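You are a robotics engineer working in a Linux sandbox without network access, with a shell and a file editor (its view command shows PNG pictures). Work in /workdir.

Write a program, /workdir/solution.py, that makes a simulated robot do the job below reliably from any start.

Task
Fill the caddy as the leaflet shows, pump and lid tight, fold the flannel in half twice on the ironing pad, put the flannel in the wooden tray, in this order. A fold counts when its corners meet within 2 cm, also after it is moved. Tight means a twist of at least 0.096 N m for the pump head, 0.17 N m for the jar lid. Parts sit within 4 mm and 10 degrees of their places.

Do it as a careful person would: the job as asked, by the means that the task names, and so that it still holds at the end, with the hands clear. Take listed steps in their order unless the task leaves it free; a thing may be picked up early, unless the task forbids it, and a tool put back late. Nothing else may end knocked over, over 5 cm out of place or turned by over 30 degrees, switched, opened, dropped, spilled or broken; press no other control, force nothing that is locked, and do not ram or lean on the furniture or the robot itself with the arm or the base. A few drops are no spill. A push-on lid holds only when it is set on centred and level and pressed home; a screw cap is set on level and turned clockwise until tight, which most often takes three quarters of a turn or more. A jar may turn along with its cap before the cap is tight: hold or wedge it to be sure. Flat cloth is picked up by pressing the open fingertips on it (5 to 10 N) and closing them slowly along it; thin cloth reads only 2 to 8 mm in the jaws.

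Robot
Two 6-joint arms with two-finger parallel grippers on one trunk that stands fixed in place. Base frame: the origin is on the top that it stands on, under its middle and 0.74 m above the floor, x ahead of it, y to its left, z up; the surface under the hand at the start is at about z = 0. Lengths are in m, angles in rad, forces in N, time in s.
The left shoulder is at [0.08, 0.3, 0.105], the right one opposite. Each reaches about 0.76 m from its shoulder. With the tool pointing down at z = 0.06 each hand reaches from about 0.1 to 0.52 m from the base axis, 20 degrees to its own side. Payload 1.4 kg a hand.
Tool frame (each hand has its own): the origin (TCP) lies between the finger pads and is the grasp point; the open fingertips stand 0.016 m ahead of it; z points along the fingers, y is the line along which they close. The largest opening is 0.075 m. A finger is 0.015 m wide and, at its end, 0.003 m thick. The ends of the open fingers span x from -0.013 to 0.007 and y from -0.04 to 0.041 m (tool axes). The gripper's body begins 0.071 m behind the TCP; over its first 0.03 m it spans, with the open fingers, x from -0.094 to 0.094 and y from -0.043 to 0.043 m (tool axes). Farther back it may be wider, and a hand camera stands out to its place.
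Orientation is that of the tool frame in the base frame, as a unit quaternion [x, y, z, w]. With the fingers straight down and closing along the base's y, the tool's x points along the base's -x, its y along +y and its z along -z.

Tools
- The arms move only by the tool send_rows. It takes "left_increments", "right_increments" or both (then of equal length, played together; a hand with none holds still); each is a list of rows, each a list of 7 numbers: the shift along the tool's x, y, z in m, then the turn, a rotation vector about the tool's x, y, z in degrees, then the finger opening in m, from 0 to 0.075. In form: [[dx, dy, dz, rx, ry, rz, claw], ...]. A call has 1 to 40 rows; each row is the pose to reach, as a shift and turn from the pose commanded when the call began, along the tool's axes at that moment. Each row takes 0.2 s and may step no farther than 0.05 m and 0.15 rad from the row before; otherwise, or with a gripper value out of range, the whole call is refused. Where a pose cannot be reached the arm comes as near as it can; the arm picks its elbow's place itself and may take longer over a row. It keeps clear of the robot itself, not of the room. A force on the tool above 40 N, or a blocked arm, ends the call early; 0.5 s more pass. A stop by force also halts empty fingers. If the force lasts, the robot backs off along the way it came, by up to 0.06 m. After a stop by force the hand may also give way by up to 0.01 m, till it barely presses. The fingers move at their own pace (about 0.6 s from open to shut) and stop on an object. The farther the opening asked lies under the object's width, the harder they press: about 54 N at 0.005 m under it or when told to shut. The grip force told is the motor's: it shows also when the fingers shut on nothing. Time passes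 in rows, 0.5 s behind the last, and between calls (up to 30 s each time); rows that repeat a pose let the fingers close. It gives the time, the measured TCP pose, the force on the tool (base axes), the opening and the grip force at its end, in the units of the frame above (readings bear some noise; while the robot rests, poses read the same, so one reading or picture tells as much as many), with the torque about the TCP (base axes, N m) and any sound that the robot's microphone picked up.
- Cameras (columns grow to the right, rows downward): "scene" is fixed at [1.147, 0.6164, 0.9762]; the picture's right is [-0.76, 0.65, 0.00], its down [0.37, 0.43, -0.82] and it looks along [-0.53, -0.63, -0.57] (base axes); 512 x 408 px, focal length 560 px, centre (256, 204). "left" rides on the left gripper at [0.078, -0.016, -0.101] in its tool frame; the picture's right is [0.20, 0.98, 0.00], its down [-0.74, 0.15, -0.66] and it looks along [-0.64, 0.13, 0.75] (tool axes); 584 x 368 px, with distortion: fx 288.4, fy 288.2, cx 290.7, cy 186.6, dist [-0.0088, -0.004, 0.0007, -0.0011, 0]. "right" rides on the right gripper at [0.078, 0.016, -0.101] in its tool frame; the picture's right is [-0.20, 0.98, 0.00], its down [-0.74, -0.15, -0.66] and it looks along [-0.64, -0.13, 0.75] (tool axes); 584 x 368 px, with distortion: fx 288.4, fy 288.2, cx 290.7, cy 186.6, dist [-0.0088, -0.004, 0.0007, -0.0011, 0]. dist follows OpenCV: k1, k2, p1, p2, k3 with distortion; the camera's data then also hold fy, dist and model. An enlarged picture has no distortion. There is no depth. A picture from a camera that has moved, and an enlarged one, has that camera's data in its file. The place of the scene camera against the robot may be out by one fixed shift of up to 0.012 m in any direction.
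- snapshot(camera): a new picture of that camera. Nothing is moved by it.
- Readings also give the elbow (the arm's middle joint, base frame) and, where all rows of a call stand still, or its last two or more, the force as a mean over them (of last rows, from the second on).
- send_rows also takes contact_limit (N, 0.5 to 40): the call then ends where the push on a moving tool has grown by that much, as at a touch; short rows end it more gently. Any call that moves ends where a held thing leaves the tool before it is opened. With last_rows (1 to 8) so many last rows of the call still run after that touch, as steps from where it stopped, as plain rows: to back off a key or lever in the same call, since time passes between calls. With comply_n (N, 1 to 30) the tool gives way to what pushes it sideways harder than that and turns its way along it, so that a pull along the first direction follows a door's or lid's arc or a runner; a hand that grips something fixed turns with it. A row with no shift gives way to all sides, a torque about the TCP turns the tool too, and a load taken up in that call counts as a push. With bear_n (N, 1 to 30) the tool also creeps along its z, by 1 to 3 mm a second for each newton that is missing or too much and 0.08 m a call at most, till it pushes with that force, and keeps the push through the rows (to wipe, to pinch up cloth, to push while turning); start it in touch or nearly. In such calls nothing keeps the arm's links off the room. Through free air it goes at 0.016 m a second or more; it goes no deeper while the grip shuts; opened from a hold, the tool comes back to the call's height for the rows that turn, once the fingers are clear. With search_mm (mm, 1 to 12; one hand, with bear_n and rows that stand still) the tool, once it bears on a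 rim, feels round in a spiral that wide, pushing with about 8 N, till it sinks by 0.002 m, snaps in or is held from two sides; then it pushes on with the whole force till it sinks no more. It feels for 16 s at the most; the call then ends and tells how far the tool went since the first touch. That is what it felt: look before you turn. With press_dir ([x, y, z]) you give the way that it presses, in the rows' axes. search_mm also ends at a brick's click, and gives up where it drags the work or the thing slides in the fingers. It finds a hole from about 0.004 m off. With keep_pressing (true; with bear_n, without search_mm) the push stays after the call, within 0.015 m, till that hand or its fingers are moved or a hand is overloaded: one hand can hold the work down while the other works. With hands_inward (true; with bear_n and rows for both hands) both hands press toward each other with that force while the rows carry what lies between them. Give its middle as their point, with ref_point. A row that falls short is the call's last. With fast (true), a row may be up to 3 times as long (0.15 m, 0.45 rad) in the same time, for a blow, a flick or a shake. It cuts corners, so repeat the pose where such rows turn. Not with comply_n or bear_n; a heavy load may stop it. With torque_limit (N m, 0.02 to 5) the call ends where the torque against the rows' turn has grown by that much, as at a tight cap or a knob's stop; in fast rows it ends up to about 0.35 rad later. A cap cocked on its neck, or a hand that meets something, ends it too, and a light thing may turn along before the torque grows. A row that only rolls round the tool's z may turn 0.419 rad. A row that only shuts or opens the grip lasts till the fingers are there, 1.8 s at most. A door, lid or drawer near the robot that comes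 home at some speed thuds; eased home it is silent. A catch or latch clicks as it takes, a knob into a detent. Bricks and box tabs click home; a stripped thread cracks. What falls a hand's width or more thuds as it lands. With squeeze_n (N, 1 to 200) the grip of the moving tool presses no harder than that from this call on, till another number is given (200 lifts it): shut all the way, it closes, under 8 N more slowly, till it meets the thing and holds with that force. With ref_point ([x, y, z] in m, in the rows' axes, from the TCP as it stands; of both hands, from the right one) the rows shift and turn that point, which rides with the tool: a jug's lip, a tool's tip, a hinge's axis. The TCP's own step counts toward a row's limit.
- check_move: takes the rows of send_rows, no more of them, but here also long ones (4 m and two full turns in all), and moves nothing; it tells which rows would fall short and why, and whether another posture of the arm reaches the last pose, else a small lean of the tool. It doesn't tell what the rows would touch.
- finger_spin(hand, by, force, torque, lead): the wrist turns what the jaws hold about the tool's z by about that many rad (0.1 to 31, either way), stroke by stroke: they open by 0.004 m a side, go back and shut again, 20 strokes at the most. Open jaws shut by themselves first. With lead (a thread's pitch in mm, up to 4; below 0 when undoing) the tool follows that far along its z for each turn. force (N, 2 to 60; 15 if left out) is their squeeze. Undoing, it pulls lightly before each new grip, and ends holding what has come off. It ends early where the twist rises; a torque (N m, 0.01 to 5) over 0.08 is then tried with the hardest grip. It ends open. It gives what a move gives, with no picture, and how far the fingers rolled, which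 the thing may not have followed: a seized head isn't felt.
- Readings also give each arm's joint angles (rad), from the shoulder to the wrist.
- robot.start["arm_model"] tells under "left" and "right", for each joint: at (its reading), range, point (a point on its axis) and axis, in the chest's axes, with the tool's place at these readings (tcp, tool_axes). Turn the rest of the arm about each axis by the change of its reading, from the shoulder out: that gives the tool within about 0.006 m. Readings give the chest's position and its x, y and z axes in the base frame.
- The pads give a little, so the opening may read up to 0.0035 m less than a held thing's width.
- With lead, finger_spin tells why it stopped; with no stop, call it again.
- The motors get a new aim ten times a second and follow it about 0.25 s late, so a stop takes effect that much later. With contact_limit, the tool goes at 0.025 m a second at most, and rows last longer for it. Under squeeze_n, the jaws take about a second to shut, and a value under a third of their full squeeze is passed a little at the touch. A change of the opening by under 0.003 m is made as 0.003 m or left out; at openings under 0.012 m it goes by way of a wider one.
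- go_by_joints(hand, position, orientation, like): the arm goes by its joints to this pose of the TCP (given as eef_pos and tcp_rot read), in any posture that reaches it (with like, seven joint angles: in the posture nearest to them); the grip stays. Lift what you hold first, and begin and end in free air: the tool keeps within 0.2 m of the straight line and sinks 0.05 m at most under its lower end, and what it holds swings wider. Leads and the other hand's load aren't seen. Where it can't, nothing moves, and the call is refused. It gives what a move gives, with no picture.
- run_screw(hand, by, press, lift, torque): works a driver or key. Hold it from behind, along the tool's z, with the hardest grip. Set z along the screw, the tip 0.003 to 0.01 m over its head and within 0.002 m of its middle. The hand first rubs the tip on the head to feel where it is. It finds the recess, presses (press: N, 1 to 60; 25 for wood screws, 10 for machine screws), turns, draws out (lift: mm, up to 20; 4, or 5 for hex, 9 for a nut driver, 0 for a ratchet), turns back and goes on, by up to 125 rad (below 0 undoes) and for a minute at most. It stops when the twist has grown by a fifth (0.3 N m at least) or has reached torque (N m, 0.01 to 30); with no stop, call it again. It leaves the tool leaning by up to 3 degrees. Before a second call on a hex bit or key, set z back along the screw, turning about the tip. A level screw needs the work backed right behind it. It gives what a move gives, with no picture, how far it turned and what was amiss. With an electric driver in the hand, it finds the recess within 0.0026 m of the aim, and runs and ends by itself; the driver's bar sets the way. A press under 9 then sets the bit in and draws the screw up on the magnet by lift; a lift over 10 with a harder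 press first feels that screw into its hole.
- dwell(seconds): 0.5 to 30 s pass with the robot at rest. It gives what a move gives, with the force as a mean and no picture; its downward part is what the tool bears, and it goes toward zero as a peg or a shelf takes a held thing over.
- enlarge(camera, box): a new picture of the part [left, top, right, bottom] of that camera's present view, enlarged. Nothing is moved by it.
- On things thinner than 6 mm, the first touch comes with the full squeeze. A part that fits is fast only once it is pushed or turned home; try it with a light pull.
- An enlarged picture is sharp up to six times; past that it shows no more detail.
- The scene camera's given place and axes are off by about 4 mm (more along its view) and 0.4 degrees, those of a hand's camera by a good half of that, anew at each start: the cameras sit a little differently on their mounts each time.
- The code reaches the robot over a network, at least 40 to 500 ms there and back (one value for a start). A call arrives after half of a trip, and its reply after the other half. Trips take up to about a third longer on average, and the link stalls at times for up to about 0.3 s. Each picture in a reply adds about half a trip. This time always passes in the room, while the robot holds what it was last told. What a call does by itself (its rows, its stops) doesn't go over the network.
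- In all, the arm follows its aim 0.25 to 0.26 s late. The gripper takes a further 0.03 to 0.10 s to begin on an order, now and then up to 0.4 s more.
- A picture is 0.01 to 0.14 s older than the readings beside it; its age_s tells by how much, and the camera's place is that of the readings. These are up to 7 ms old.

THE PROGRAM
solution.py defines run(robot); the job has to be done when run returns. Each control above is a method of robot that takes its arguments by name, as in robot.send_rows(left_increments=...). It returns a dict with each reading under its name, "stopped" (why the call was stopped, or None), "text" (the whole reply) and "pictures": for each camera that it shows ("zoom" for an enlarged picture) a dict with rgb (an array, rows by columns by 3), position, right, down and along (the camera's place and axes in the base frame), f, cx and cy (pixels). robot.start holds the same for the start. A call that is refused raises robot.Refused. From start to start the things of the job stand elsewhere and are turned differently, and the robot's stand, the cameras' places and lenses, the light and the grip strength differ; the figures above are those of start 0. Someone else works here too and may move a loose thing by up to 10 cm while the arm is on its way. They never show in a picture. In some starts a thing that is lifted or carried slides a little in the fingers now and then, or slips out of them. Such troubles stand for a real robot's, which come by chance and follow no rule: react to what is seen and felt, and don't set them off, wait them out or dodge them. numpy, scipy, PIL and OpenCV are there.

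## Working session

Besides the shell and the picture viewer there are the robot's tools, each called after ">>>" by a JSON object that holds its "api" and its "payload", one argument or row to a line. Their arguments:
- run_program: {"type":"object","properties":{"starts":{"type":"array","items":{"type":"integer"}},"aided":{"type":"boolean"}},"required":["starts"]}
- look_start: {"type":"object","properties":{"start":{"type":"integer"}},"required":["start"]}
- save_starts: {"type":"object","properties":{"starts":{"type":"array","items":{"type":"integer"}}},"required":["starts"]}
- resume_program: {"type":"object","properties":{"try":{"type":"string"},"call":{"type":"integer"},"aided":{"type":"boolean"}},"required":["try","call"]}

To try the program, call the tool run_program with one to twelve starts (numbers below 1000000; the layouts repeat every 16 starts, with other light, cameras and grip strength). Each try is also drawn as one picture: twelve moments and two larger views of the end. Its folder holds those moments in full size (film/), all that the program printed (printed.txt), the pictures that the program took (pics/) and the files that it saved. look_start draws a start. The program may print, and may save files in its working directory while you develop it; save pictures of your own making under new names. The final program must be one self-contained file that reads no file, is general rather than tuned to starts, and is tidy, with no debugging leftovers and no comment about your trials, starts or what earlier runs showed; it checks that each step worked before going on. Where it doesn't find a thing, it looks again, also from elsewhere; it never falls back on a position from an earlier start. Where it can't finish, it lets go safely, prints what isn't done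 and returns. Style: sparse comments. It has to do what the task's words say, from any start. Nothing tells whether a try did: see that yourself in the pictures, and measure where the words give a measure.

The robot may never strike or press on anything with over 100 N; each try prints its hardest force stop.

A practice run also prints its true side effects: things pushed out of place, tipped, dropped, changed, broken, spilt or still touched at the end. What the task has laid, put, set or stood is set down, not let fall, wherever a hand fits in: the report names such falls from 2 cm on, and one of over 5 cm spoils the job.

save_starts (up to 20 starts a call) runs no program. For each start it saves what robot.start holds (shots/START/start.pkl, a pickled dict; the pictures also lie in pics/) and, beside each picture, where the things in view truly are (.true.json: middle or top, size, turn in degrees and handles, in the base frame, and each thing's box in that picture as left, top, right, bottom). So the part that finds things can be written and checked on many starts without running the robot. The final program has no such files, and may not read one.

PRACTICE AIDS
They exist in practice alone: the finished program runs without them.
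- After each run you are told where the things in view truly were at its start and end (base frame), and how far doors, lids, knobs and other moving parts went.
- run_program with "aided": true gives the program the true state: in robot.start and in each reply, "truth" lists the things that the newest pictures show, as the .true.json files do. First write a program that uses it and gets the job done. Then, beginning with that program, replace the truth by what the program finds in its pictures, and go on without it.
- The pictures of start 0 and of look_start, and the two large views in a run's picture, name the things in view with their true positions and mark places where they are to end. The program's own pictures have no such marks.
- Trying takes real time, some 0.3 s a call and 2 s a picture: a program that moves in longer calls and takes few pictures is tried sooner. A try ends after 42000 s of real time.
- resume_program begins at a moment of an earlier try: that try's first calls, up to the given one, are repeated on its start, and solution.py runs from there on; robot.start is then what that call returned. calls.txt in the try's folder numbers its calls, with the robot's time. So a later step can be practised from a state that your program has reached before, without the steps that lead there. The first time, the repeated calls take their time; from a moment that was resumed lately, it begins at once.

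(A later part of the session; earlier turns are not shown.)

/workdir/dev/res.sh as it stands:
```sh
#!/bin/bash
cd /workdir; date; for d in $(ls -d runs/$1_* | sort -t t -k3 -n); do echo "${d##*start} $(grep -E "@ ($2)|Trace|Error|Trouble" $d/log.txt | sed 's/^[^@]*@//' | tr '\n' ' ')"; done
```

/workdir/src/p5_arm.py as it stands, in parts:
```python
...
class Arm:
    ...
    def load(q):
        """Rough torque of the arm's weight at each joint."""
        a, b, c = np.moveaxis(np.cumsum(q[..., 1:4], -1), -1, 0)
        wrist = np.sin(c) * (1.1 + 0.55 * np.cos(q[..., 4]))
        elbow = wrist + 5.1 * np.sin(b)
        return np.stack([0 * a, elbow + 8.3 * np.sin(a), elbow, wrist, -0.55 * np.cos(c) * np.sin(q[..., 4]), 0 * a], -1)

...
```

```bash
cd /workdir; cat src/p4_map.py; cat dev/devutil.py dev/lib.py
```

```text
# ---------------------------------------------------------------- the map

ON_TABLE = spread((15, 15, 0.03), (0.02, 0.02, 6))
FAR = 0.03


def within(P, corners, margin):
    return ((P > corners.min(0) - margin) & (P < corners.max(0) + margin)).all(-1)


class Map:
    """Poses of things and cameras and the errors of the arms, with one covariance for all."""

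    def __init__(self):
        self.value, self.slot, self.parent, self.arms = {}, {}, {}, {}
        self.cov = np.zeros((0, 0))
        self.things = []

    def set(self, name, value, cov, parent=None):
        if name not in self.slot:
            self.slot[name] = slice(len(self.cov), len(self.cov) + 6)
            self.cov = np.pad(self.cov, (0, 6))
        at = self.slot[name]
        self.cov[at, :] = self.cov[:, at] = 0
        self.cov[at, at] = cov
        self.value[name], self.parent[name] = value, parent
        if name in SHAPES and name not in self.things:
            self.things.append(name)

    def forget(self, name):
        self.things = [other for other in self.things if name not in (other, self.parent[other])]

    def put(self, name, T, cov, parent=None):
        self.set(name, inv(self[parent]) @ T if parent else T, cov, parent)

    def loosen(self, name, cov):
        self.cov[self.slot[name], self.slot[name]] += cov

    def state(self):
        return dict(self.value), self.cov.copy()

    def restore(self, state):
        self.value, self.cov = dict(state[0]), state[1].copy()

    def locate(self, name):
        """The pose in the room, and how it moves with the unknowns."""
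        if name is None:
            return np.eye(4), np.zeros((6, len(self.cov)))
        if name in self.arms:
            return self.arms[name].locate()
        T, J = self.locate(self.parent[name])
        T = T @ self.value[name]
        J[:, self.slot[name]] += adjoint(T)
        return T, J

    def __getitem__(self, name):
        return self.locate(name)[0]

    def doubt(self, name):
        """Covariance of a pose in its own axes."""
        T, J = self.locate(name)
        J = adjoint(inv(T)) @ J
        return J @ self.cov @ J.T

    def distance(self, P, allow, mover=None):
        """How far the points are from the table, the things and the rest of the robot, up to FAR, plus allowances."""
        flat = P.reshape(-1, 3)
        post = np.hypot(flat[:, 0], flat[:, 1]) - np.interp(flat[:, 2], (0.03, 0.08), (0.055, 0.025))
        d = np.minimum(np.minimum(flat[:, 2], post), FAR)
        layers = {}
        for name in self.things:
            if allow.get(name, 0) < 1 and self.parent[name] not in self.arms:
                T, shape = self[name], SHAPES[name]
                corners = carry(T, shape.points)
                low, high = corners.min(0) - FAR - abs(shape.radii).max(), corners.max(0) + FAR + abs(shape.radii).max()
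                layer = int(high[2] / 0.05) + 1
                if layer not in layers:
                    index = np.flatnonzero(flat[:, 2] < 0.05 * layer)
                    layers[layer] = index, flat[index, 0], flat[index, 1]
                index, x, y = layers[layer]
                near = index[(x > low[0]) & (x < high[0]) & (y > low[1]) & (y < high[1])]
                d[near] = np.minimum(d[near], shape.distance(carry(inv(T), flat[near]), name == 'tray') + allow.get(name, 0))
        for pieces in (arm.pieces() for arm in self.arms.values() if mover not in (None, arm)):
            index = np.flatnonzero(within(flat, np.vstack(pieces), 2 * FAR))
            for piece in pieces * bool(len(index)):
                near = index[within(flat[index], piece, 2 * FAR)]
                d[near] = np.minimum(d[near], convex(piece)(flat[near]) - 12 * MM)
        return d.reshape(P.shape[:-1])

    def aim(self, view):
        """Gives the view its pose and tint; masks the arms, and the flannel once it has no known shape."""
        view.T, view.covered = self[view.camera], False
        for arm in self.arms.values():
            own = view.camera == arm.lens
            doubt = 2 * self.cov[self.slot[arm.lens]][2].max() ** 0.5 if own else 0.8 * np.trace(self.doubt(arm.name)[:3, :3]) ** 0.5
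            view.covered = view.covered | view.cover(arm.pieces(own), 2 * MM + doubt)
        view.mask = view.covered | view.cloth & ('flannel' not in self.things)
        tints = [np.zeros((8, 3))]
        for name in self.things:
            uv = view.project(carry(self[name], SHAPES[name].patches))
            tints.append(view.look_up(view.image, uv[view.shows(uv)]) - SHAPES[name].colour)
        view.tint = np.median(np.vstack(tints), 0)

    def in_sight(self, view):
        """Per thing, the edge points that nothing hides."""
        poses = {name: self[name] for name in self.things}
        eye, seen = place_of(view.T), {}
        for name, T in poses.items():
            P = carry(T, SHAPES[name].outline(place_of(inv(T) @ view.T)))
            index = np.flatnonzero(view.shows(view.project(P)))
            for other, To in poses.items():
                if len(index):
                    back = inv(To)
                    index = index[~SHAPES[other].hides(carry(back, P[index]), carry(back, eye[None])[0])]
            if len(index) >= 6:
                seen[name] = index
        return seen

    def models(self, view):
        for name, index in view.seen.items():
            yield (name, SHAPES[name], index) + self.locate(name)
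        for arm in self.arms.values():
            if view.camera == arm.lens and not arm.gripping and arm.width > 0.045:
                J = arm.locate()[1]
                for T in arm.fingers(self[arm.name], arm.width):
                    yield 'fingers', FINGER_EDGES, slice(None), T, J

    def fit(self, views, delta=None):
        """Iterated Kalman update on the edges in the views; notes in each how well the things match."""
        prior, information = dict(self.value), inv(self.cov)
        delta = np.zeros(len(self.cov)) if delta is None else delta
        for step, width in enumerate((1, 1, 0.7, 0.5, 0.3, 0.15, 0, 0, None)):
            for name, value in prior.items():
                change = delta[self.slot[name]]
                self.value[name] = value + change if value.ndim == 1 else value @ small(change)
            if width is None:
                break
            H, b = information.copy(), -information @ delta
            for view in views:
                if step in (0, 4):
                    self.aim(view)
                    view.seen = self.in_sight(view)
                view.T, lens = self.locate(view.camera)
                view.match = {}
                for name, shape, index, T, J in self.models(view):
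                    P = carry(T, shape.outline(place_of(inv(T) @ view.T), index))
                    probes = np.stack([0 * P + X, 0 * P + Y, 0 * P + Z, shape.tangents[index] @ T[:3, :3].T])
                    uv = view.project(P)
                    slopes = (view.project(P + 1e-5 * probes) - uv) / 1e-5
                    normal = unit(slopes[3])[:, ::-1] * [-1, 1]
                    G = (slopes[:3] * normal).sum(-1).T
                    A, J = np.c_[G, np.cross(P, G)], J - lens
                    unsure = np.sqrt(((A @ (J @ self.cov @ J.T)) * A).sum(1).mean())
                    span = int(2.5 + width * min(2 + 2.5 * unsure, 7))
                    offset, strength = view.find_edges(uv, normal, span)
                    noise = np.hypot(0.6, shape.rough * norm(G, axis=1))
                    weight = strength / (1 + (2.5 * offset / (noise * span)) ** 2) ** 1.5 / (2 * noise) ** 2
                    H += J.T @ ((A.T * weight) @ A) @ J
                    b += J.T @ (A.T @ (weight * offset))
                    view.match[name] = (abs(offset) < 1.5 * noise) * np.minimum(2 * strength, 1)
            delta = delta + np.linalg.solve(H, b)
        self.cov = inv(H)
        self.cov = (self.cov + self.cov.T) / 2
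        for view in views:
            view.T = self[view.camera]

    def align(self, view):
        """A first guess for fit, when the camera's pose is too uncertain for it."""
        self.aim(view)
        T, J = self.locate(view.camera)
        J = adjoint(inv(T)) @ J
        cov = J @ self.cov @ J.T + spread(0.5, 0.1)
        sure = inv(cov)
        seen = {name: index[::max(2, len(index) // 60)] for name, index in self.in_sight(view).items()
                if self.parent[name] not in self.arms and name != 'leaflet'}
        if not seen:
            return None
        P = np.vstack([carry(inv(T) @ self[name], SHAPES[name].points[index]) for name, index in seen.items()])
        flow = ((view.pixels(carry(small(1e-5 * np.eye(6)), P)) - view.pixels(P)) / 1e-5).reshape(6, -1)

        def rate(twists, blur):
            back, merit = inv(T @ small(twists)), -0.004 * (twists @ sure * twists).sum(1)
            for name, index in seen.items():
                at = back @ self[name]
                merit += len(index) / len(P) * (view.edge_evidence(SHAPES[name], at, blur, index)
                                                + 0.1 * blur * view.colour_evidence(SHAPES[name], at))
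            return merit

        def step(twists, scale):
            stride = inv(4 * sure + flow @ flow.T / len(P) / (4 * scale) ** 2)
            return twists + RANDOM.multivariate_normal(np.zeros(6), stride, len(twists))

        guesses = RANDOM.multivariate_normal(np.zeros(6), 1.5 * cov, 2500)
        return self.cov @ J.T @ sure @ anneal(rate, guesses, step, (6, 5, 4, 3, 3, 2, 2, 1))[0]

    def overlap(self, name, T):
        """Whether the thing, at each of the poses, would be inside another one."""
        P, inside = carry(T, SHAPES[name].patches[::2]), np.zeros(len(T), bool)
        for other in self.things:
            To, shape = self[other], SHAPES[other]
            if name not in (other, self.parent[other]):
                near = norm(place_of(T) - place_of(To), axis=1) < 1.5 * (shape.size + SHAPES[name].size)
                inside[near] |= (shape.distance(carry(inv(To), P[near]), False) < -MM).any(-1)
        return inside

    def search(self, name, views, guesses, scatter, index=None):
        """The pose near the guesses at which the views show the thing best, and its merit."""
        shape = SHAPES[name]
        index = slice(None, None, max(1, len(shape.points) // 100)) if index is None else index
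        scatter = np.array(scatter) * ([1] * 5 + [shape.period > 0])
        quarters = shape.period > 0 and name not in ('flannel', 'leaflet')

        for view in views:
            self.aim(view)
            view.mask = view.covered | view.cloth & (name != 'flannel')
            view.mask |= view.cover([carry(self[other], SHAPES[other].outline(place_of(inv(self[other]) @ view.T)))
                                     for other in self.things if SHAPES[other].size < 0.1
                                     and other not in (name, self.parent.get(name)) and self.parent[other] != name], -MM)

        def colour(T, cap):
            return sum(np.minimum(view.colour_evidence(shape, inv(view.T) @ T), cap) for view in views)

        def rate(T, blur):
            edges = sum(view.edge_evidence(shape, inv(view.T) @ T, blur, index) for view in views)
            return edges + colour(T, 0.12 * blur + 0.1) - 2 * (T[:, 2, 3] < MM) * self.overlap(name, T)

        def step(T, scale):
            twists = RANDOM.normal(size=(len(T), 6)) * scatter * scale * RANDOM.uniform(0.2, 1, (len(T), 1))
            twists[::7, 5] += (scale > 0.3) * quarters * RANDOM.integers(4, size=len(T[::7])) * np.pi / 2
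            return T @ small(twists)

        guesses = guesses[np.argsort(-colour(guesses, 1))[:3000]]
        return anneal(rate, guesses[np.argsort(self.overlap(name, guesses), kind='stable')[:900]], step)

    def search_table(self, name, views, about, reach, swing=np.pi):
        """The same for a thing that stands on the table, within reach of a pose."""
        shape = SHAPES[name]
        twists = RANDOM.uniform(-1, 1, (15000, 6)) * [reach, reach, 0, 0, 0, swing * (shape.period > 0)]
        step = 5 * MM + 0.1 * shape.size
        about = shift(place_of(about) * [1, 1, 0]) @ turn(Z, yaw_of(about))
        return self.search(name, views, about @ small(twists), (step, step, 0, 0, 0, step / shape.size))


import pickle,time,glob
np.set_printoptions(precision=4,suppress=True,linewidth=200)
NAMES={'dispenser bottle':'bottle','hand cream jar':'jar','tealight holder':'holder','red tealight':'tealight','amber glass shade':'shade','soap dish':'dish','slatted soap rest':'rest','honey soap':'soap','jar lid':'lid','bamboo caddy':'caddy','pump block':'block','ironing pad':'pad','wooden tray':'tray','caddy leaflet':'leaflet'}
def truth_poses(things):
    P={}
    for t in things:
        n=NAMES.get(t['name'])
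        if n:
            c=t.get('centre',t.get('top'));P[n]=shift([c[0],c[1],0])@turn(Z,np.radians(t['yaw']-(90 if n in('caddy','leaflet') else 0)))
        if n=='block': P['pump']=shift([c[0],c[1],0.054])@turn(Z,np.radians(t['yaw']-90))
    return P
def draw(w,view,sc=1.5,mask=True):
    im=cv2.resize(view.rgb[:,:,::-1],None,fx=sc,fy=sc,interpolation=cv2.INTER_CUBIC)
    im=(255*(im/255.)**0.8).astype(np.uint8)
    if mask:
        cs=cv2.findContours(view.mask.astype(np.uint8),cv2.RETR_LIST,cv2.CHAIN_APPROX_NONE)[0]
        cv2.drawContours(im,[((c+0.5)*sc).astype(np.int32) for c in cs],-1,(255,255,0),1)
    if not hasattr(view,'seen'): view.seen=w.in_sight(view)
    for name,shape,index,T,J in w.models(view):
        uv=view.project(carry(T,shape.outline(place_of(inv(T)@view.T),index)))
        m=getattr(view,'match',{}).get(name);m=np.ones(len(uv)) if m is None or len(m)!=len(uv) else m
        for u,k in zip(uv,m): cv2.circle(im,tuple((((u+0.5)*sc-0.5)*8).round().astype(int)),7,(0,255,0) if k>0.5 else (255,0,255),-1,cv2.LINE_AA,3)
    return im
def sheet(ims,cols):
    h=max(i.shape[0] for i in ims);w=max(i.shape[1] for i in ims);rows=-(-len(ims)//cols)
    S=np.zeros((rows*h,cols*w,3),np.uint8)
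    for k,i in enumerate(ims): S[k//cols*h:k//cols*h+i.shape[0],k%cols*w:k%cols*w+i.shape[1]]=i
    return S
class Fake:
    def __init__(s,start): s.start=start

def state_of(eyes):
    w=eyes.world
    return dict(world={k:v for k,v in vars(w).items() if k!='arms'},eyes={k:v for k,v in vars(eyes).items() if k not in('robot','world','whole')},
        arms={n:{k:({a:b for a,b in v.items() if a!='pictures'} if k=='reply' else v) for k,v in vars(a).items() if k not in('robot','world','body_skin')} for n,a in w.arms.items()})
def rebuild(d,robot=None,whole=None):
    w=Map();vars(w).update(d['world'])
    e=Eyes.__new__(Eyes);vars(e).update(d['eyes'],robot=robot,world=w,whole=whole and View(whole,'scene'))
    for n,v in d['arms'].items():
        a=Arm.__new__(Arm);vars(a).update(v,robot=robot,world=w,body_skin=np.vstack([skin(p,14) for p in hand_pieces(1 if n=='right' else -1)]));w.arms[n]=a
    return w,e,w.arms['right'],w.arms['left']
def load_look(folder,k):
    d=pickle.load(open('%s/look%03d.pkl'%(folder,k),'rb'));w,e,R,L=rebuild(d['state'])
    vs=[]
    for c,p in d['views']:
        calls=[int(l.split()[0]) for l in open(folder+'/calls.txt') if l.split()[-1] in('enlarge','snapshot')]
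        files=sorted([f for f in glob.glob(folder+'/pics/*.png') if '/000_' not in f],key=lambda f:int(f.split('/')[-1].split('_')[0]))
        fs=[files[calls.index(p['call'])-len(calls)]] if 'call' in p else [folder+'/pics/000_%s.png'%c.split()[0]]
        p['rgb']=cv2.imread(fs[0])[:,:,::-1];vs.append(View(p,c))
    return w,e,R,L,vs,d['truth']
import glob,pickle,json,time,sys,os
exec(''.join(open(f).read() for f in sorted(glob.glob('/workdir/src/p*.py'))))
exec(open('/workdir/dev/devutil.py').read())
```

```bash
cd /workdir; ls runs/030_start49 | grep -v -E '^(look|ckpt|shot0|shot1)' ; ls runs | tail -3; ls runs/030_start49/film | head -20; nproc; free -g | head -2; grep -v '^\[[0-9]* [0-9]*\]    ' runs/030_start49/log.txt | grep -v look# | cut -c1-150 | tail -42
```

```text
calls.txt
film
film.png
log.txt
pics
printed.txt
shots.jpg
solution.py
039_start73
039_start74
039_start75
00_0s.png
01_13s.png
02_32s.png
03_44s.png
04_55s.png
05_66s.png
06_81s.png
07_95s.png
08_106s.png
09_117s.png
10_142s.png
11_150s.png
2
               total        used        free      shared  buff/cache   available
Mem:               3           0           3           0           0           3
[0 0] @ V -5
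[0 0] > survey
[6 11] < survey None cpu 9.6
[6 11] CKPT 6 survey
[12 18] # flat [[462,-425,26],[424,-146,27],[142,-180,25],[181,-459,25]]
[12 18] CKPT 12 
[12 18] > first_fold
[29 47] @ nip l [-16,-27] w5.0
[34 55] @ nip r [-21,1] w4.3
[38 59] # held [[499,-413,37],[470,-168,30],[219,-167,25],[253,-444,25]]
[38 59] CKPT 38 
[38 59] corner [236,-443,0] from guess [-1,5]
[38 59] corner [204,-169,0] from guess [0,-1]
[43 66] # laid [[302,-432,48],[263,-195,41],[219,-167,25],[253,-444,25]]
[52 80] # first_fold [[256,-439,31],[227,-176,48],[219,-164,25],[253,-444,25]]
[52 80] @ F1 [[-4,-5],[-7,13]]
[52 80] CKPT 52 
[52 80] > second_fold [284,-293,30] [147,302]
[52 80] corner [239,-441,0] from guess [10,9]
[52 80] corner [208,-165,0] from guess [13,15]
[63 98] @ nip r [2,28] w10.9
[66 100] # held [[267,-444,66],[229,-214,47],[223,-203,25],[281,-460,25]]
[66 100] CKPT 66 
[66 100] corner [196,-200,0] from guess [0,0]
[71 108] # laid [[225,-231,78],[229,-214,47],[223,-203,25],[235,-271,66]]
[78 116] # second_fold [[207,-200,39],[224,-207,33],[222,-203,25],[205,-216,46]]
[78 116] @ SEC [[8,-3],[9,2],[-7,-7],[-11,8]] **21**
[78 116] CKPT 78 
[78 116] > to_tray
[78 116] corner [186,-210,0] from guess [0,-1]
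[86 133] @ nip l [2,-48] w12.4
[90 142] # laid [[161,86,68],[187,71,34],[186,68,22],[164,56,67]]
[97 149] # to_tray [[166,115,16],[184,108,15],[189,108,8],[160,96,26]]
[97 149] @ TO_ [[14,-2],[9,-1],[-9,-8],[-15,11]] **31**
[97 149] CKPT 97 
[97 149] @ DONE
```

View /workdir/runs/030_start49/shots.jpg

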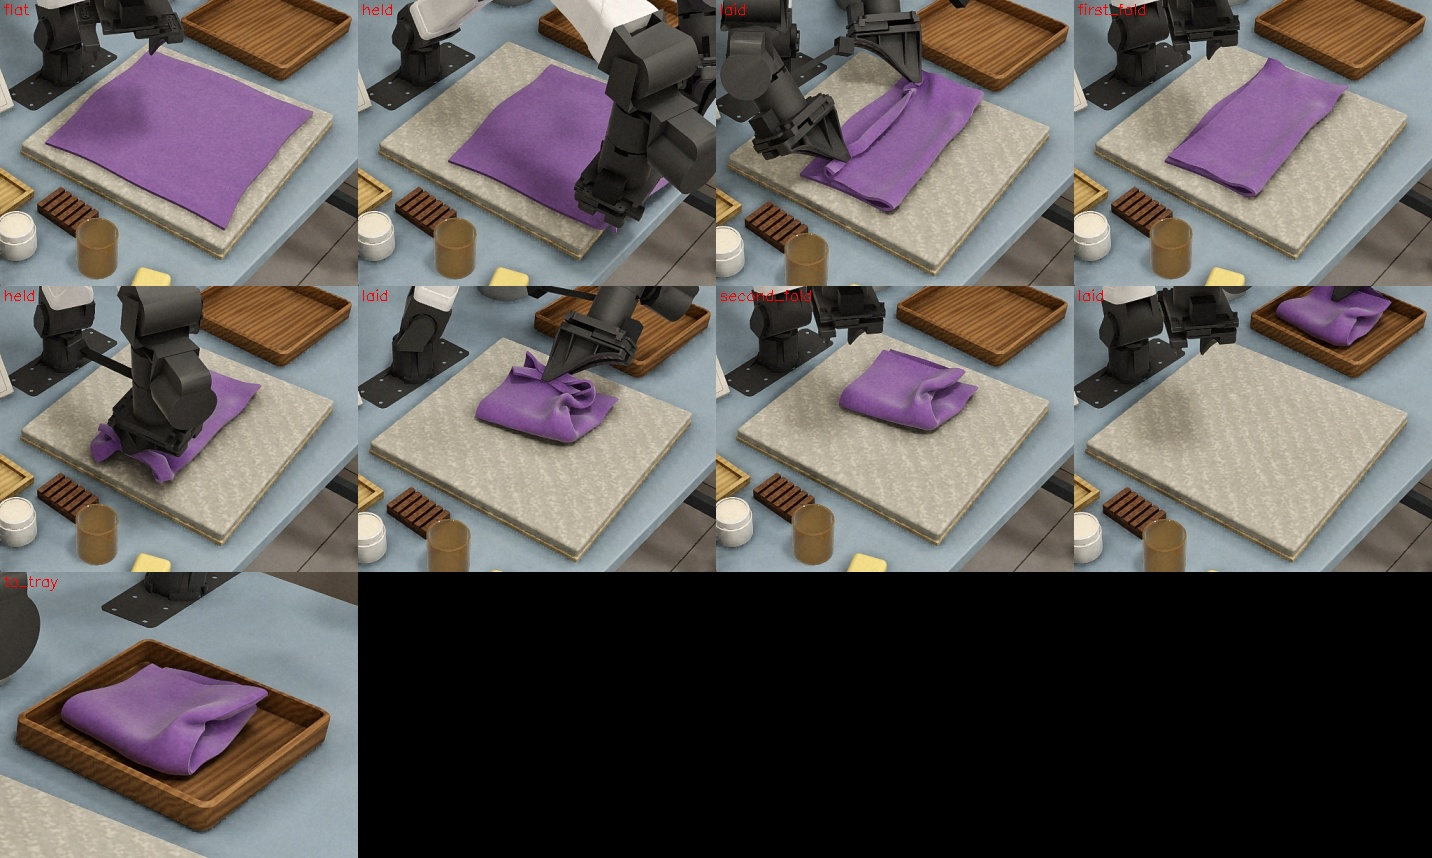

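```bash
cd /workdir; for r in 025 026 027 028 029; do echo "== $r"; dev/res.sh $r 'F1|SEC|TO_' | tail -n +2 | cut -c1-150; done; diff <(sed -n '/def second_fold/,/def finish/p' runs/028_start*/solution.py | head -60) <(sed -n '/def second_fold/,/def finish/p' src/p8_cloth.py) | head -60
```

```text
== 025
0 
1 
2 
3 
4 
5 
6 
7 
8 
9 
10 
11 
== 026
0 
1 
2 
3 
4 
5 
6 
7 
8 
9 
10 
11 
== 027
0 
1 
2 
3 
4 
5 
6 
7 
8 
9 [68 110] Traceback (most recent call last): 
10 
11 
== 028
33  F1 [[-11,30],[17,46]]  SEC [[-6,18],[-6,-6],[-8,-3],[20,-8]] **37**  TO_ [[-9,22],[-7,3],[-4,-14],[19,-11]] **43** 
36  F1 [[0,14],[14,29]]  SEC [[-3,10],[-4,-3],[-2,-7],[9,0]] **17**  TO_ [[-5,15],[-2,-7],[-1,-10],[8,2]] **25** 
37  F1 [[-7,24],[16,43]]  SEC [[-6,19],[-4,-2],[-6,-4],[16,-13]] **38**  TO_ [[-4,17],[-4,2],[-4,-8],[13,-11]] **33** 
38  F1 [[-3,20],[12,34]]  SEC [[-5,17],[-4,-2],[-2,-9],[12,-6]] **28** [96 201] Traceback (most recent call last):     raise Trouble('the %s hand gets
39  F1 [[-6,30],[21,52]]  SEC [[-8,24],[-9,0],[-5,-8],[21,-17]] **50**  TO_ [[-3,29],[-8,-7],[-7,-11],[17,-11]] **44** 
40  F1 [[-3,19],[22,39]]  SEC [[0,-2],[-6,-2],[-8,-4],[13,7]] **24**  TO_ [[2,-12],[-7,6],[-4,-4],[9,9]] **22** 
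41  F1 [[-3,27],[24,44]]  SEC [[-7,24],[-8,-1],[-5,-8],[19,-15]] **47**  TO_ [[-6,39],[-6,-10],[-6,-13],[19,-15]] **60** 
42  F1 [[-3,19],[18,36]]  SEC [[-4,17],[-4,-2],[-7,-9],[15,-6]] **30**  TO_ [[-7,19],[-6,-2],[-4,-11],[17,-6]] **35** 
43  F1 [[-2,25],[19,49]]  SEC [[-7,22],[-9,-1],[-5,-7],[20,-14]] **45**  TO_ [[-3,20],[-8,-2],[-7,-5],[17,-14]] **40** 
44  F1 [[-6,18],[18,48]]  SEC [[-2,12],[2,-8],[-11,1],[11,-5]] **23**  TO_ [[-11,15],[1,-5],[-6,-2],[16,-8]] **36** 
46  F1 [[-5,20],[17,36]]  SEC [[-12,14],[-10,-8],[-1,-3],[23,-4]] **39**  TO_ [[-12,19],[-10,-10],[-2,-4],[23,-4]] **42** 
47  F1 [[-6,25],[24,47]]  SEC [[-9,14],[-10,-6],[-4,-3],[23,-5]] **37**  TO_ [[-18,24],[-4,-11],[-1,-8],[22,-5]] **49** 
== 029
48  F1 [[4,8],[-2,23]]  SEC [[-1,2],[-6,4],[6,-11],[0,5]] **19**  TO_ [[0,-7],[-7,17],[4,-10],[3,0]] **29** 
49  F1 [[3,-1],[-11,16]]  SEC [[1,-13],[-2,-11],[3,-26],[-2,50]] **77**  TO_ [[-5,9],[0,-18],[5,-24],[1,33]] **57** 
50 
51  F1 [[0,6],[-3,24]]  SEC [[3,-6],[-1,-2],[0,-2],[-1,11]] **16**  TO_ [[5,-8],[-2,-5],[0,-3],[-4,15]] **25** 
52  F1 [[0,8],[4,21]]  SEC [[0,-3],[-4,-1],[-1,-3],[5,8]] **13**  TO_ [[5,-13],[-7,2],[1,-4],[0,15]] **28** 
53  F1 [[5,1],[-4,13]]  SEC [[3,3],[-2,3],[0,-9],[0,4]] **13**  TO_ [[4,3],[-3,3],[-2,-11],[1,6]] **17** 
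54  F1 [[3,6],[-12,19]]  SEC [[2,0],[-3,2],[4,-10],[-3,7]] **18**  TO_ [[4,-1],[-3,1],[4,-11],[-5,11]] **24** 
55  F1 [[0,10],[0,30]]  SEC [[2,-4],[-4,1],[1,-4],[1,7]] **11**  TO_ [[1,-3],[-6,5],[4,-7],[1,5]] **16** 
57  F1 [[3,-3],[-7,13]]  SEC [[0,2],[-3,5],[3,-12],[0,5]] **18**  TO_ [[-3,11],[-6,5],[4,-5],[5,-11]] **23** 
58  F1 [[2,6],[-5,22]]  SEC [[2,-3],[-3,0],[4,-6],[-2,10]] **17**  TO_ [[3,-5],[-4,-2],[6,-7],[-4,14]] **23** 
60  F1 [[0,7],[0,18]]  SEC [[1,1],[-2,1],[1,-11],[-1,9]] **19**  TO_ [[7,-4],[-1,3],[2,-9],[-8,11]] **22** 
63  F1 [[1,5],[-5,19]]  SEC [[0,3],[-4,4],[7,-13],[-3,7]] **22**  TO_ [[7,-1],[-6,2],[6,-9],[-8,9]] **23** 
4c4
<                 for side, insets in ((1, (22, 25)), (-1, (35, 50)))]
---
>                 for side, insets in ((1, (22, 25)), (-1, (45, 50)))]
9c9
<             return leaned(posed(aimed(heading(u), 0), at_height(end + 0.052 * u + (held - OVER[1]) * v, 50)), v, 45)
---
>             return leaned(posed(aimed(heading(u), 0), at_height(end + 0.05 * u - (held - 4 * MM) * v, 50)), -v, 45)
11,12c11,12
<         self.hover(arm, landing(ends[0] + 0.05 * v, 0.055), 0.05)
<         grip = leaned(self.level(arm, at_height(ends[1] + 0.05 * u - (16 * MM + SKEW / 2) * v, 31), 0), -v, 6)
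---
>         self.hover(arm, landing(ends[1] - 0.03 * v, 0.055), 0.05)
>         grip = leaned(self.level(arm, at_height(ends[0] + 0.05 * u + 0.022 * v, 31), 0), v, 6)
14c14
<         self.pinch(arm, grip, OPEN, -PUSH * v, 8, 5)
---
>         self.pinch(arm, grip, OPEN, v, 8, 5)
16c16
<         self.carry({arm: [shift(0.06 * v + 0.01 * Z) @ arm.pose]})
---
>         self.carry({arm: [shift(0.01 * Z - DRAG * v) @ arm.pose]})
18,20c18,20
<         end = outline.corner(ends[0] + ((arm.tip - ends[0]) @ v - 0.227) * v - 0.019 * u, (u, v), (22, 25), 32)
<         goal = landing(end, SIDE - (arm.tip - end) @ v)
<         self.carry({arm: [shift(15 * MM * Z - 20 * MM * v) @ arm.pose]})
---
>         end = outline.corner(ends[1] + ((arm.tip - ends[1]) @ v + 0.232) * v - 0.015 * u, (u, -v), (45, 50), 32)
>         goal = landing(end, SIDE - (end - arm.tip) @ v)
>         self.carry({arm: [shift(15 * MM * Z + 20 * MM * v) @ arm.pose]})
24c24
<     def to_tray(self, outline, middle, size):
---
>     def to_tray(self, outline):
26,28c26,28
<         arm, (u, v) = self.right, self.axes
<         end = outline.corner(middle - size[0] / 2 * u - size[1] / 2 * v, (u, v), (40, 40), 45)
<         grip = leaned(posed(aimed(heading(u), 0), at_height(end + 0.04 * u + 25 * MM * v, 40)), v, 25)
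---
>         arm, (u, v) = self.left, self.axes
>         end = outline.corner(outline.extent(u, 39)[0] - 0.072 * (u - v), (u, -v), (40, 40), 45)
>         grip = leaned(posed(aimed(heading(u), 0), at_height(end + 0.04 * u - 25 * MM * v, 40)), -v, 28)
30,31c30,32
<         self.pinch(arm, grip, 0.07, v, 8, 6.5)
<         self.lift([arm], 0.03)
---
>         self.pinch(arm, grip, 0.07, -v, 8, 6.5)
>         self.carry({arm: [shift(0.03 * Z + 0.015 * v) @ arm.pose]})
>         arm.command = arm.reading
37c38
<             return leaned(posed(aimed(heading(self.u), 0), p), self.axes[1], lean)
---
>             return leaned(posed(aimed(heading(self.u), 0), p), -self.axes[1], lean)
39,41c40,42
<         up = [posed(leaned(arm.pose, v, 15), at_height(arm.tip + along * v, z)) for along, z in ((0.05, 110), (0.1, 160))]
<         self.carry({arm: up + [over_tray(45, 160, 35)]}, 18 * MM)
<         self.carry({arm: [over_tray(*key) for key in ((45, 120, 35), (10, 80, 35), (-22, 45, 27), (-35, 22, 20))]}, 11 * MM)
---
>         up = posed(leaned(arm.pose, -v, 15), at_height(arm.tip + 0.08 * v, 150))
>         self.carry({arm: [up, over_tray(-45, 160, 35)]}, 18 * MM)
```

```bash
cd /workdir; grep -v '^\[[0-9]* [0-9]*\]    ' runs/030_start70/log.txt | grep -v CKPT | cut -c1-170 | head -24; cat runs/030_start70/printed.txt | tail -5; grep -n "tray\|'pad'\|CORNERS" src/p2_shapes.py; sed -n '/^def aimed/,/^$/p;/^def down/,/^$/p;/^def raised/,/^$/p' src/p1_geo.py; sed -n '/^FINGER =/,/^$/p' src/p2_shapes.py
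```

```text
[0 0] @ V 0
[0 0] > survey
[5 11] look#1 cpu 0.4  cad9 fla10 pad10 lea10 bot8 lid9 dis8 res10 hol8 tea8 jar6 soa9 blo9 sha8 pum9 || cad6 fla8 pad8 lea8 lid4 dis6 res5 hol6 tea10 jar4 soa8 sha6 fin1
[6 11] look#2 cpu 0.7  cad9 fla10 pad10 lea10 bot8 lid9 dis8 res10 hol8 tea8 jar6 soa9 blo9 sha8 pum9 || cad6 fla8 pad8 lea8 lid4 dis6 res5 hol6 tea10 jar4 soa9 sha6 fin1
[6 11] < survey None cpu 7.7
[10 16] look#3 cpu 0.5  cad6 fla5 pad5 lea10 lid2 dis4 res10 hol5 tea8 jar6 soa5 blo9 sha5 fin10 || cad9 fla10 pad9 tra8 lea10 bot6 lid9 dis8 res9 hol8 tea8 jar9 soa8 blo
[12 16] # flat [[457,-400,26],[447,-119,27],[163,-124,25],[173,-405,25]]
[12 16] > first_fold
[15 21] look#4 cpu 1.5  cad7 fla6 pad7 lid0 res9 hol1 jar7 soa3 blo8 sha6 pum8 fin10 || cad10 fla10 pad10 tra8 res10 jar5 soa8 sha9 ERR bottle[-12   4   0] jar[-12   6   
[18 26] look#5 cpu 0.2  cad9 fla9 pad10 lea10 res6 hol1 tea6 blo2 sha6 fin10 || cad10 fla10 pad10 tra8 res10 jar5 soa10 sha9 ERR bottle[-12   5   0] jar[-12   6   0] hold
[21 32] look#6 cpu 1.9  fla10 pad9 lid8 dis8 res9 hol8 soa8 sha4 fin2 || cad10 fla10 pad9 tra8 res10 jar5 soa10 sha9 ERR bottle[-12   5   0] jar[-12   6   0] holder[-12  
[24 39] look#7 cpu 0.2  fla9 pad10 dis6 res10 hol8 tea7 soa7 sha6 fin3 || cad10 fla10 pad10 tra10 res10 jar5 soa10 sha9 ERR bottle[-12   5   0] jar[-12   6   0] holder[-1
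[29 48] @ nip l [-17,-26] w4.2
[34 57] @ nip r [-18,-1] w4.2
[38 61] # held [[489,-395,36],[488,-147,23],[232,-128,25],[248,-407,25]]
[38 61] corner [235,-398,0] from guess [0,-3]
[38 61] corner [225,-122,0] from guess [0,4]
[43 69] # laid [[291,-389,44],[285,-160,47],[230,-91,25],[253,-371,25]]
[50 84] look#8 cpu 1.9 MOVED ['tray'] cad8 pad3 lea9 dis4 res9 hol7 tea8 jar6 || cad9 pad5 tra8 lea10 bot6 lid9 dis8 res9 hol8 tea8 jar9 soa8 blo9 sha7 pum9 ERR bottle[-1
[52 84] # first_fold [[246,-387,28],[219,-128,34],[230,-91,25],[250,-371,25]]
[52 84] @ F1 [[5,16],[12,37]]
[52 84] > second_fold [290,-222,30] [149,308]
[52 84] corner [236,-377,0] from guess [4,7]
[52 84] corner [206,-93,0] from guess [5,16]
64:CORNERS = np.array([(148.5, -143.5, 0), (144, 138, 0), (-140, 138.5, 0), (-135.5, -143.5, 0)])
71:    sides = [[CORNERS[k], *carry(turn(Z, k * np.pi / 2), np.c_[hem, STATIONS, 0 * hem])] for k, hem in enumerate(HEMS)]
199:    'pad': Shape(
204:    'tray': Shape(
def raised(T, height):
    return shift(np.multiply.outer(height, Z)) @ T

def down(amounts):
    return np.outer(amounts, -Z)

def aimed(yaw, pitch):
    """Fingers down, then swung out by pitch toward the bearing yaw."""
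    return turn(Z, yaw) @ turn(Y, np.pi - np.asarray(pitch))

FINGER = [
    [(5, 0, 16), (5, 3, 16), (-7, 0, 16), (-7, 3, 16), (6, 0, -11), (6, 7.5, -11), (-30, 0, -11), (-30, 7, -11)],
    [(6, 0, -11), (6, 7.5, -11), (-30, 0, -11), (-30, 7, -11), (6, 0, -50), (6, 24, -50), (-68, 2, -51),
     (-68, 22, -51)],
    [(x, y, z) for x, inner in ((7, 0), (-70, 2), (-94, 8)) for y in (inner, 25) for z in (-53, -80)]]
PALM = [(x, y, z) for x in (7, -94) for y in (-43, 43) for z in (-70, -101)]
```

```bash
cd /workdir; sed -n 199,212p src/p2_shapes.py; python - <<'E'
import json
for st in range(16):
    try: T={t['name']:t for t in json.load(open(f'shots/{st}/pics/000_scene.true.json'))['things']}
    except Exception as e: print(st,e);continue
    f=lambda n:(([round(x*1000) for x in T[n].get('centre',T[n].get('top'))[:2]],round(T[n]['yaw'])) if n in T else None)
    print(st,f('ironing pad'),f('flannel'),f('wooden tray'),end=' | ')
E
```

```text
    'pad': Shape(
        [square(164, 0, 10), square(164.5, 6, 10), square(163.3, 20, 10)],
        [box(164.4, -164.4, 164.4, 0, 6), box(163.3, -163.3, 163.3, 0, 20), box(160, -160, 160, 0, 22)], [],
        (211, 201, 185), square(154, 22, 0), 90, 0.8),
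    'flannel': Shape([selvedge(23.5), selvedge(27.3)], [flat_cloth], [], (163, 120, 178), square(125, 27, 0), 360, 0.8),
    'tray': Shape(
        [square(106.5, 0.3, 14), square(107.3, 26, 14), square(102, 26, 14)],
        [box(107, -107, 107, 0, 26)], [box(102, -102, 102, 5, 50)], (151, 102, 58), square(80, 8, 0), 90, 0.8),
    'leaflet': Shape(
        [loop(BOARD)], [convex(BOARD + [(-96, -210, 0), (-96, 210, 0)])], [], (223, 215, 204),
        loop([(90, -202, 9), (90, 202, 9), (-60, 202, 258), (-60, -202, 258)]), 360, 3),
}

# The hand, in its tool frame; a finger is given from its inner face outward.Traceback (most recent call last):
  File "<stdin>", line 6, in <module>
  File "<stdin>", line 5, in <lambda>
KeyError: 'yaw'
```

```bash
cd /workdir; python - <<'E'
import json
for st in range(16):
    T={t['name']:t for t in json.load(open(f'shots/{st}/pics/000_scene.true.json'))['things']}
    f=lambda n:(([round(x*1000) for x in T[n].get('centre',T[n].get('top'))[:2]],round(T[n].get('yaw',0))) if n in T else None)
    print(st,f('ironing pad'),f('wooden tray'),end=' | ')
print([t for t in T.values() if t['name']=='flannel'])
E
```

```text
0 ([325, -250], 92) ([231, 61], 82) | 1 ([299, -301], 95) ([230, 28], 89) | 2 ([321, -264], 91) ([230, 53], 79) | 3 ([294, -263], 90) ([255, 64], 81) | 4 ([311, -255], 88) ([363, 72], 78) | 5 ([310, -247], 91) ([295, 84], 77) | 6 ([307, -261], 90) ([304, 90], 118) | 7 ([295, -262], 91) ([348, 72], 123) | 8 ([332, -260], 90) ([367, 56], 73) | 9 ([313, -305], 94) ([190, 39], 94) | 10 ([323, -288], 90) ([339, 36], 94) | 11 ([332, -241], 88) ([266, 85], 79) | 12 ([310, -306], 91) ([226, 45], 119) | 13 ([328, -247], 89) ([328, 91], 60) | 14 ([331, -243], 92) ([280, 100], 70) | 15 ([300, -312], 92) ([211, 19], 111) | [{'name': 'flannel',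 'centre': [0.299, -0.311, 0.025], 'corners': [[0.455, -0.446, 0.026], [0.435, -0.166, 0.027], [0.152, -0.18, 0.025], [0.171, -0.461, 0.025]], 'top_z': 0.028, 'own_corners': [[0.455, -0.446, 0.026], [0.435, -0.166, 0.027], [0.152, -0.18, 0.025], [0.171, -0.461, 0.025]], 'lies_open': 1.0, 'box': [238, 153, 380, 264]}]
```

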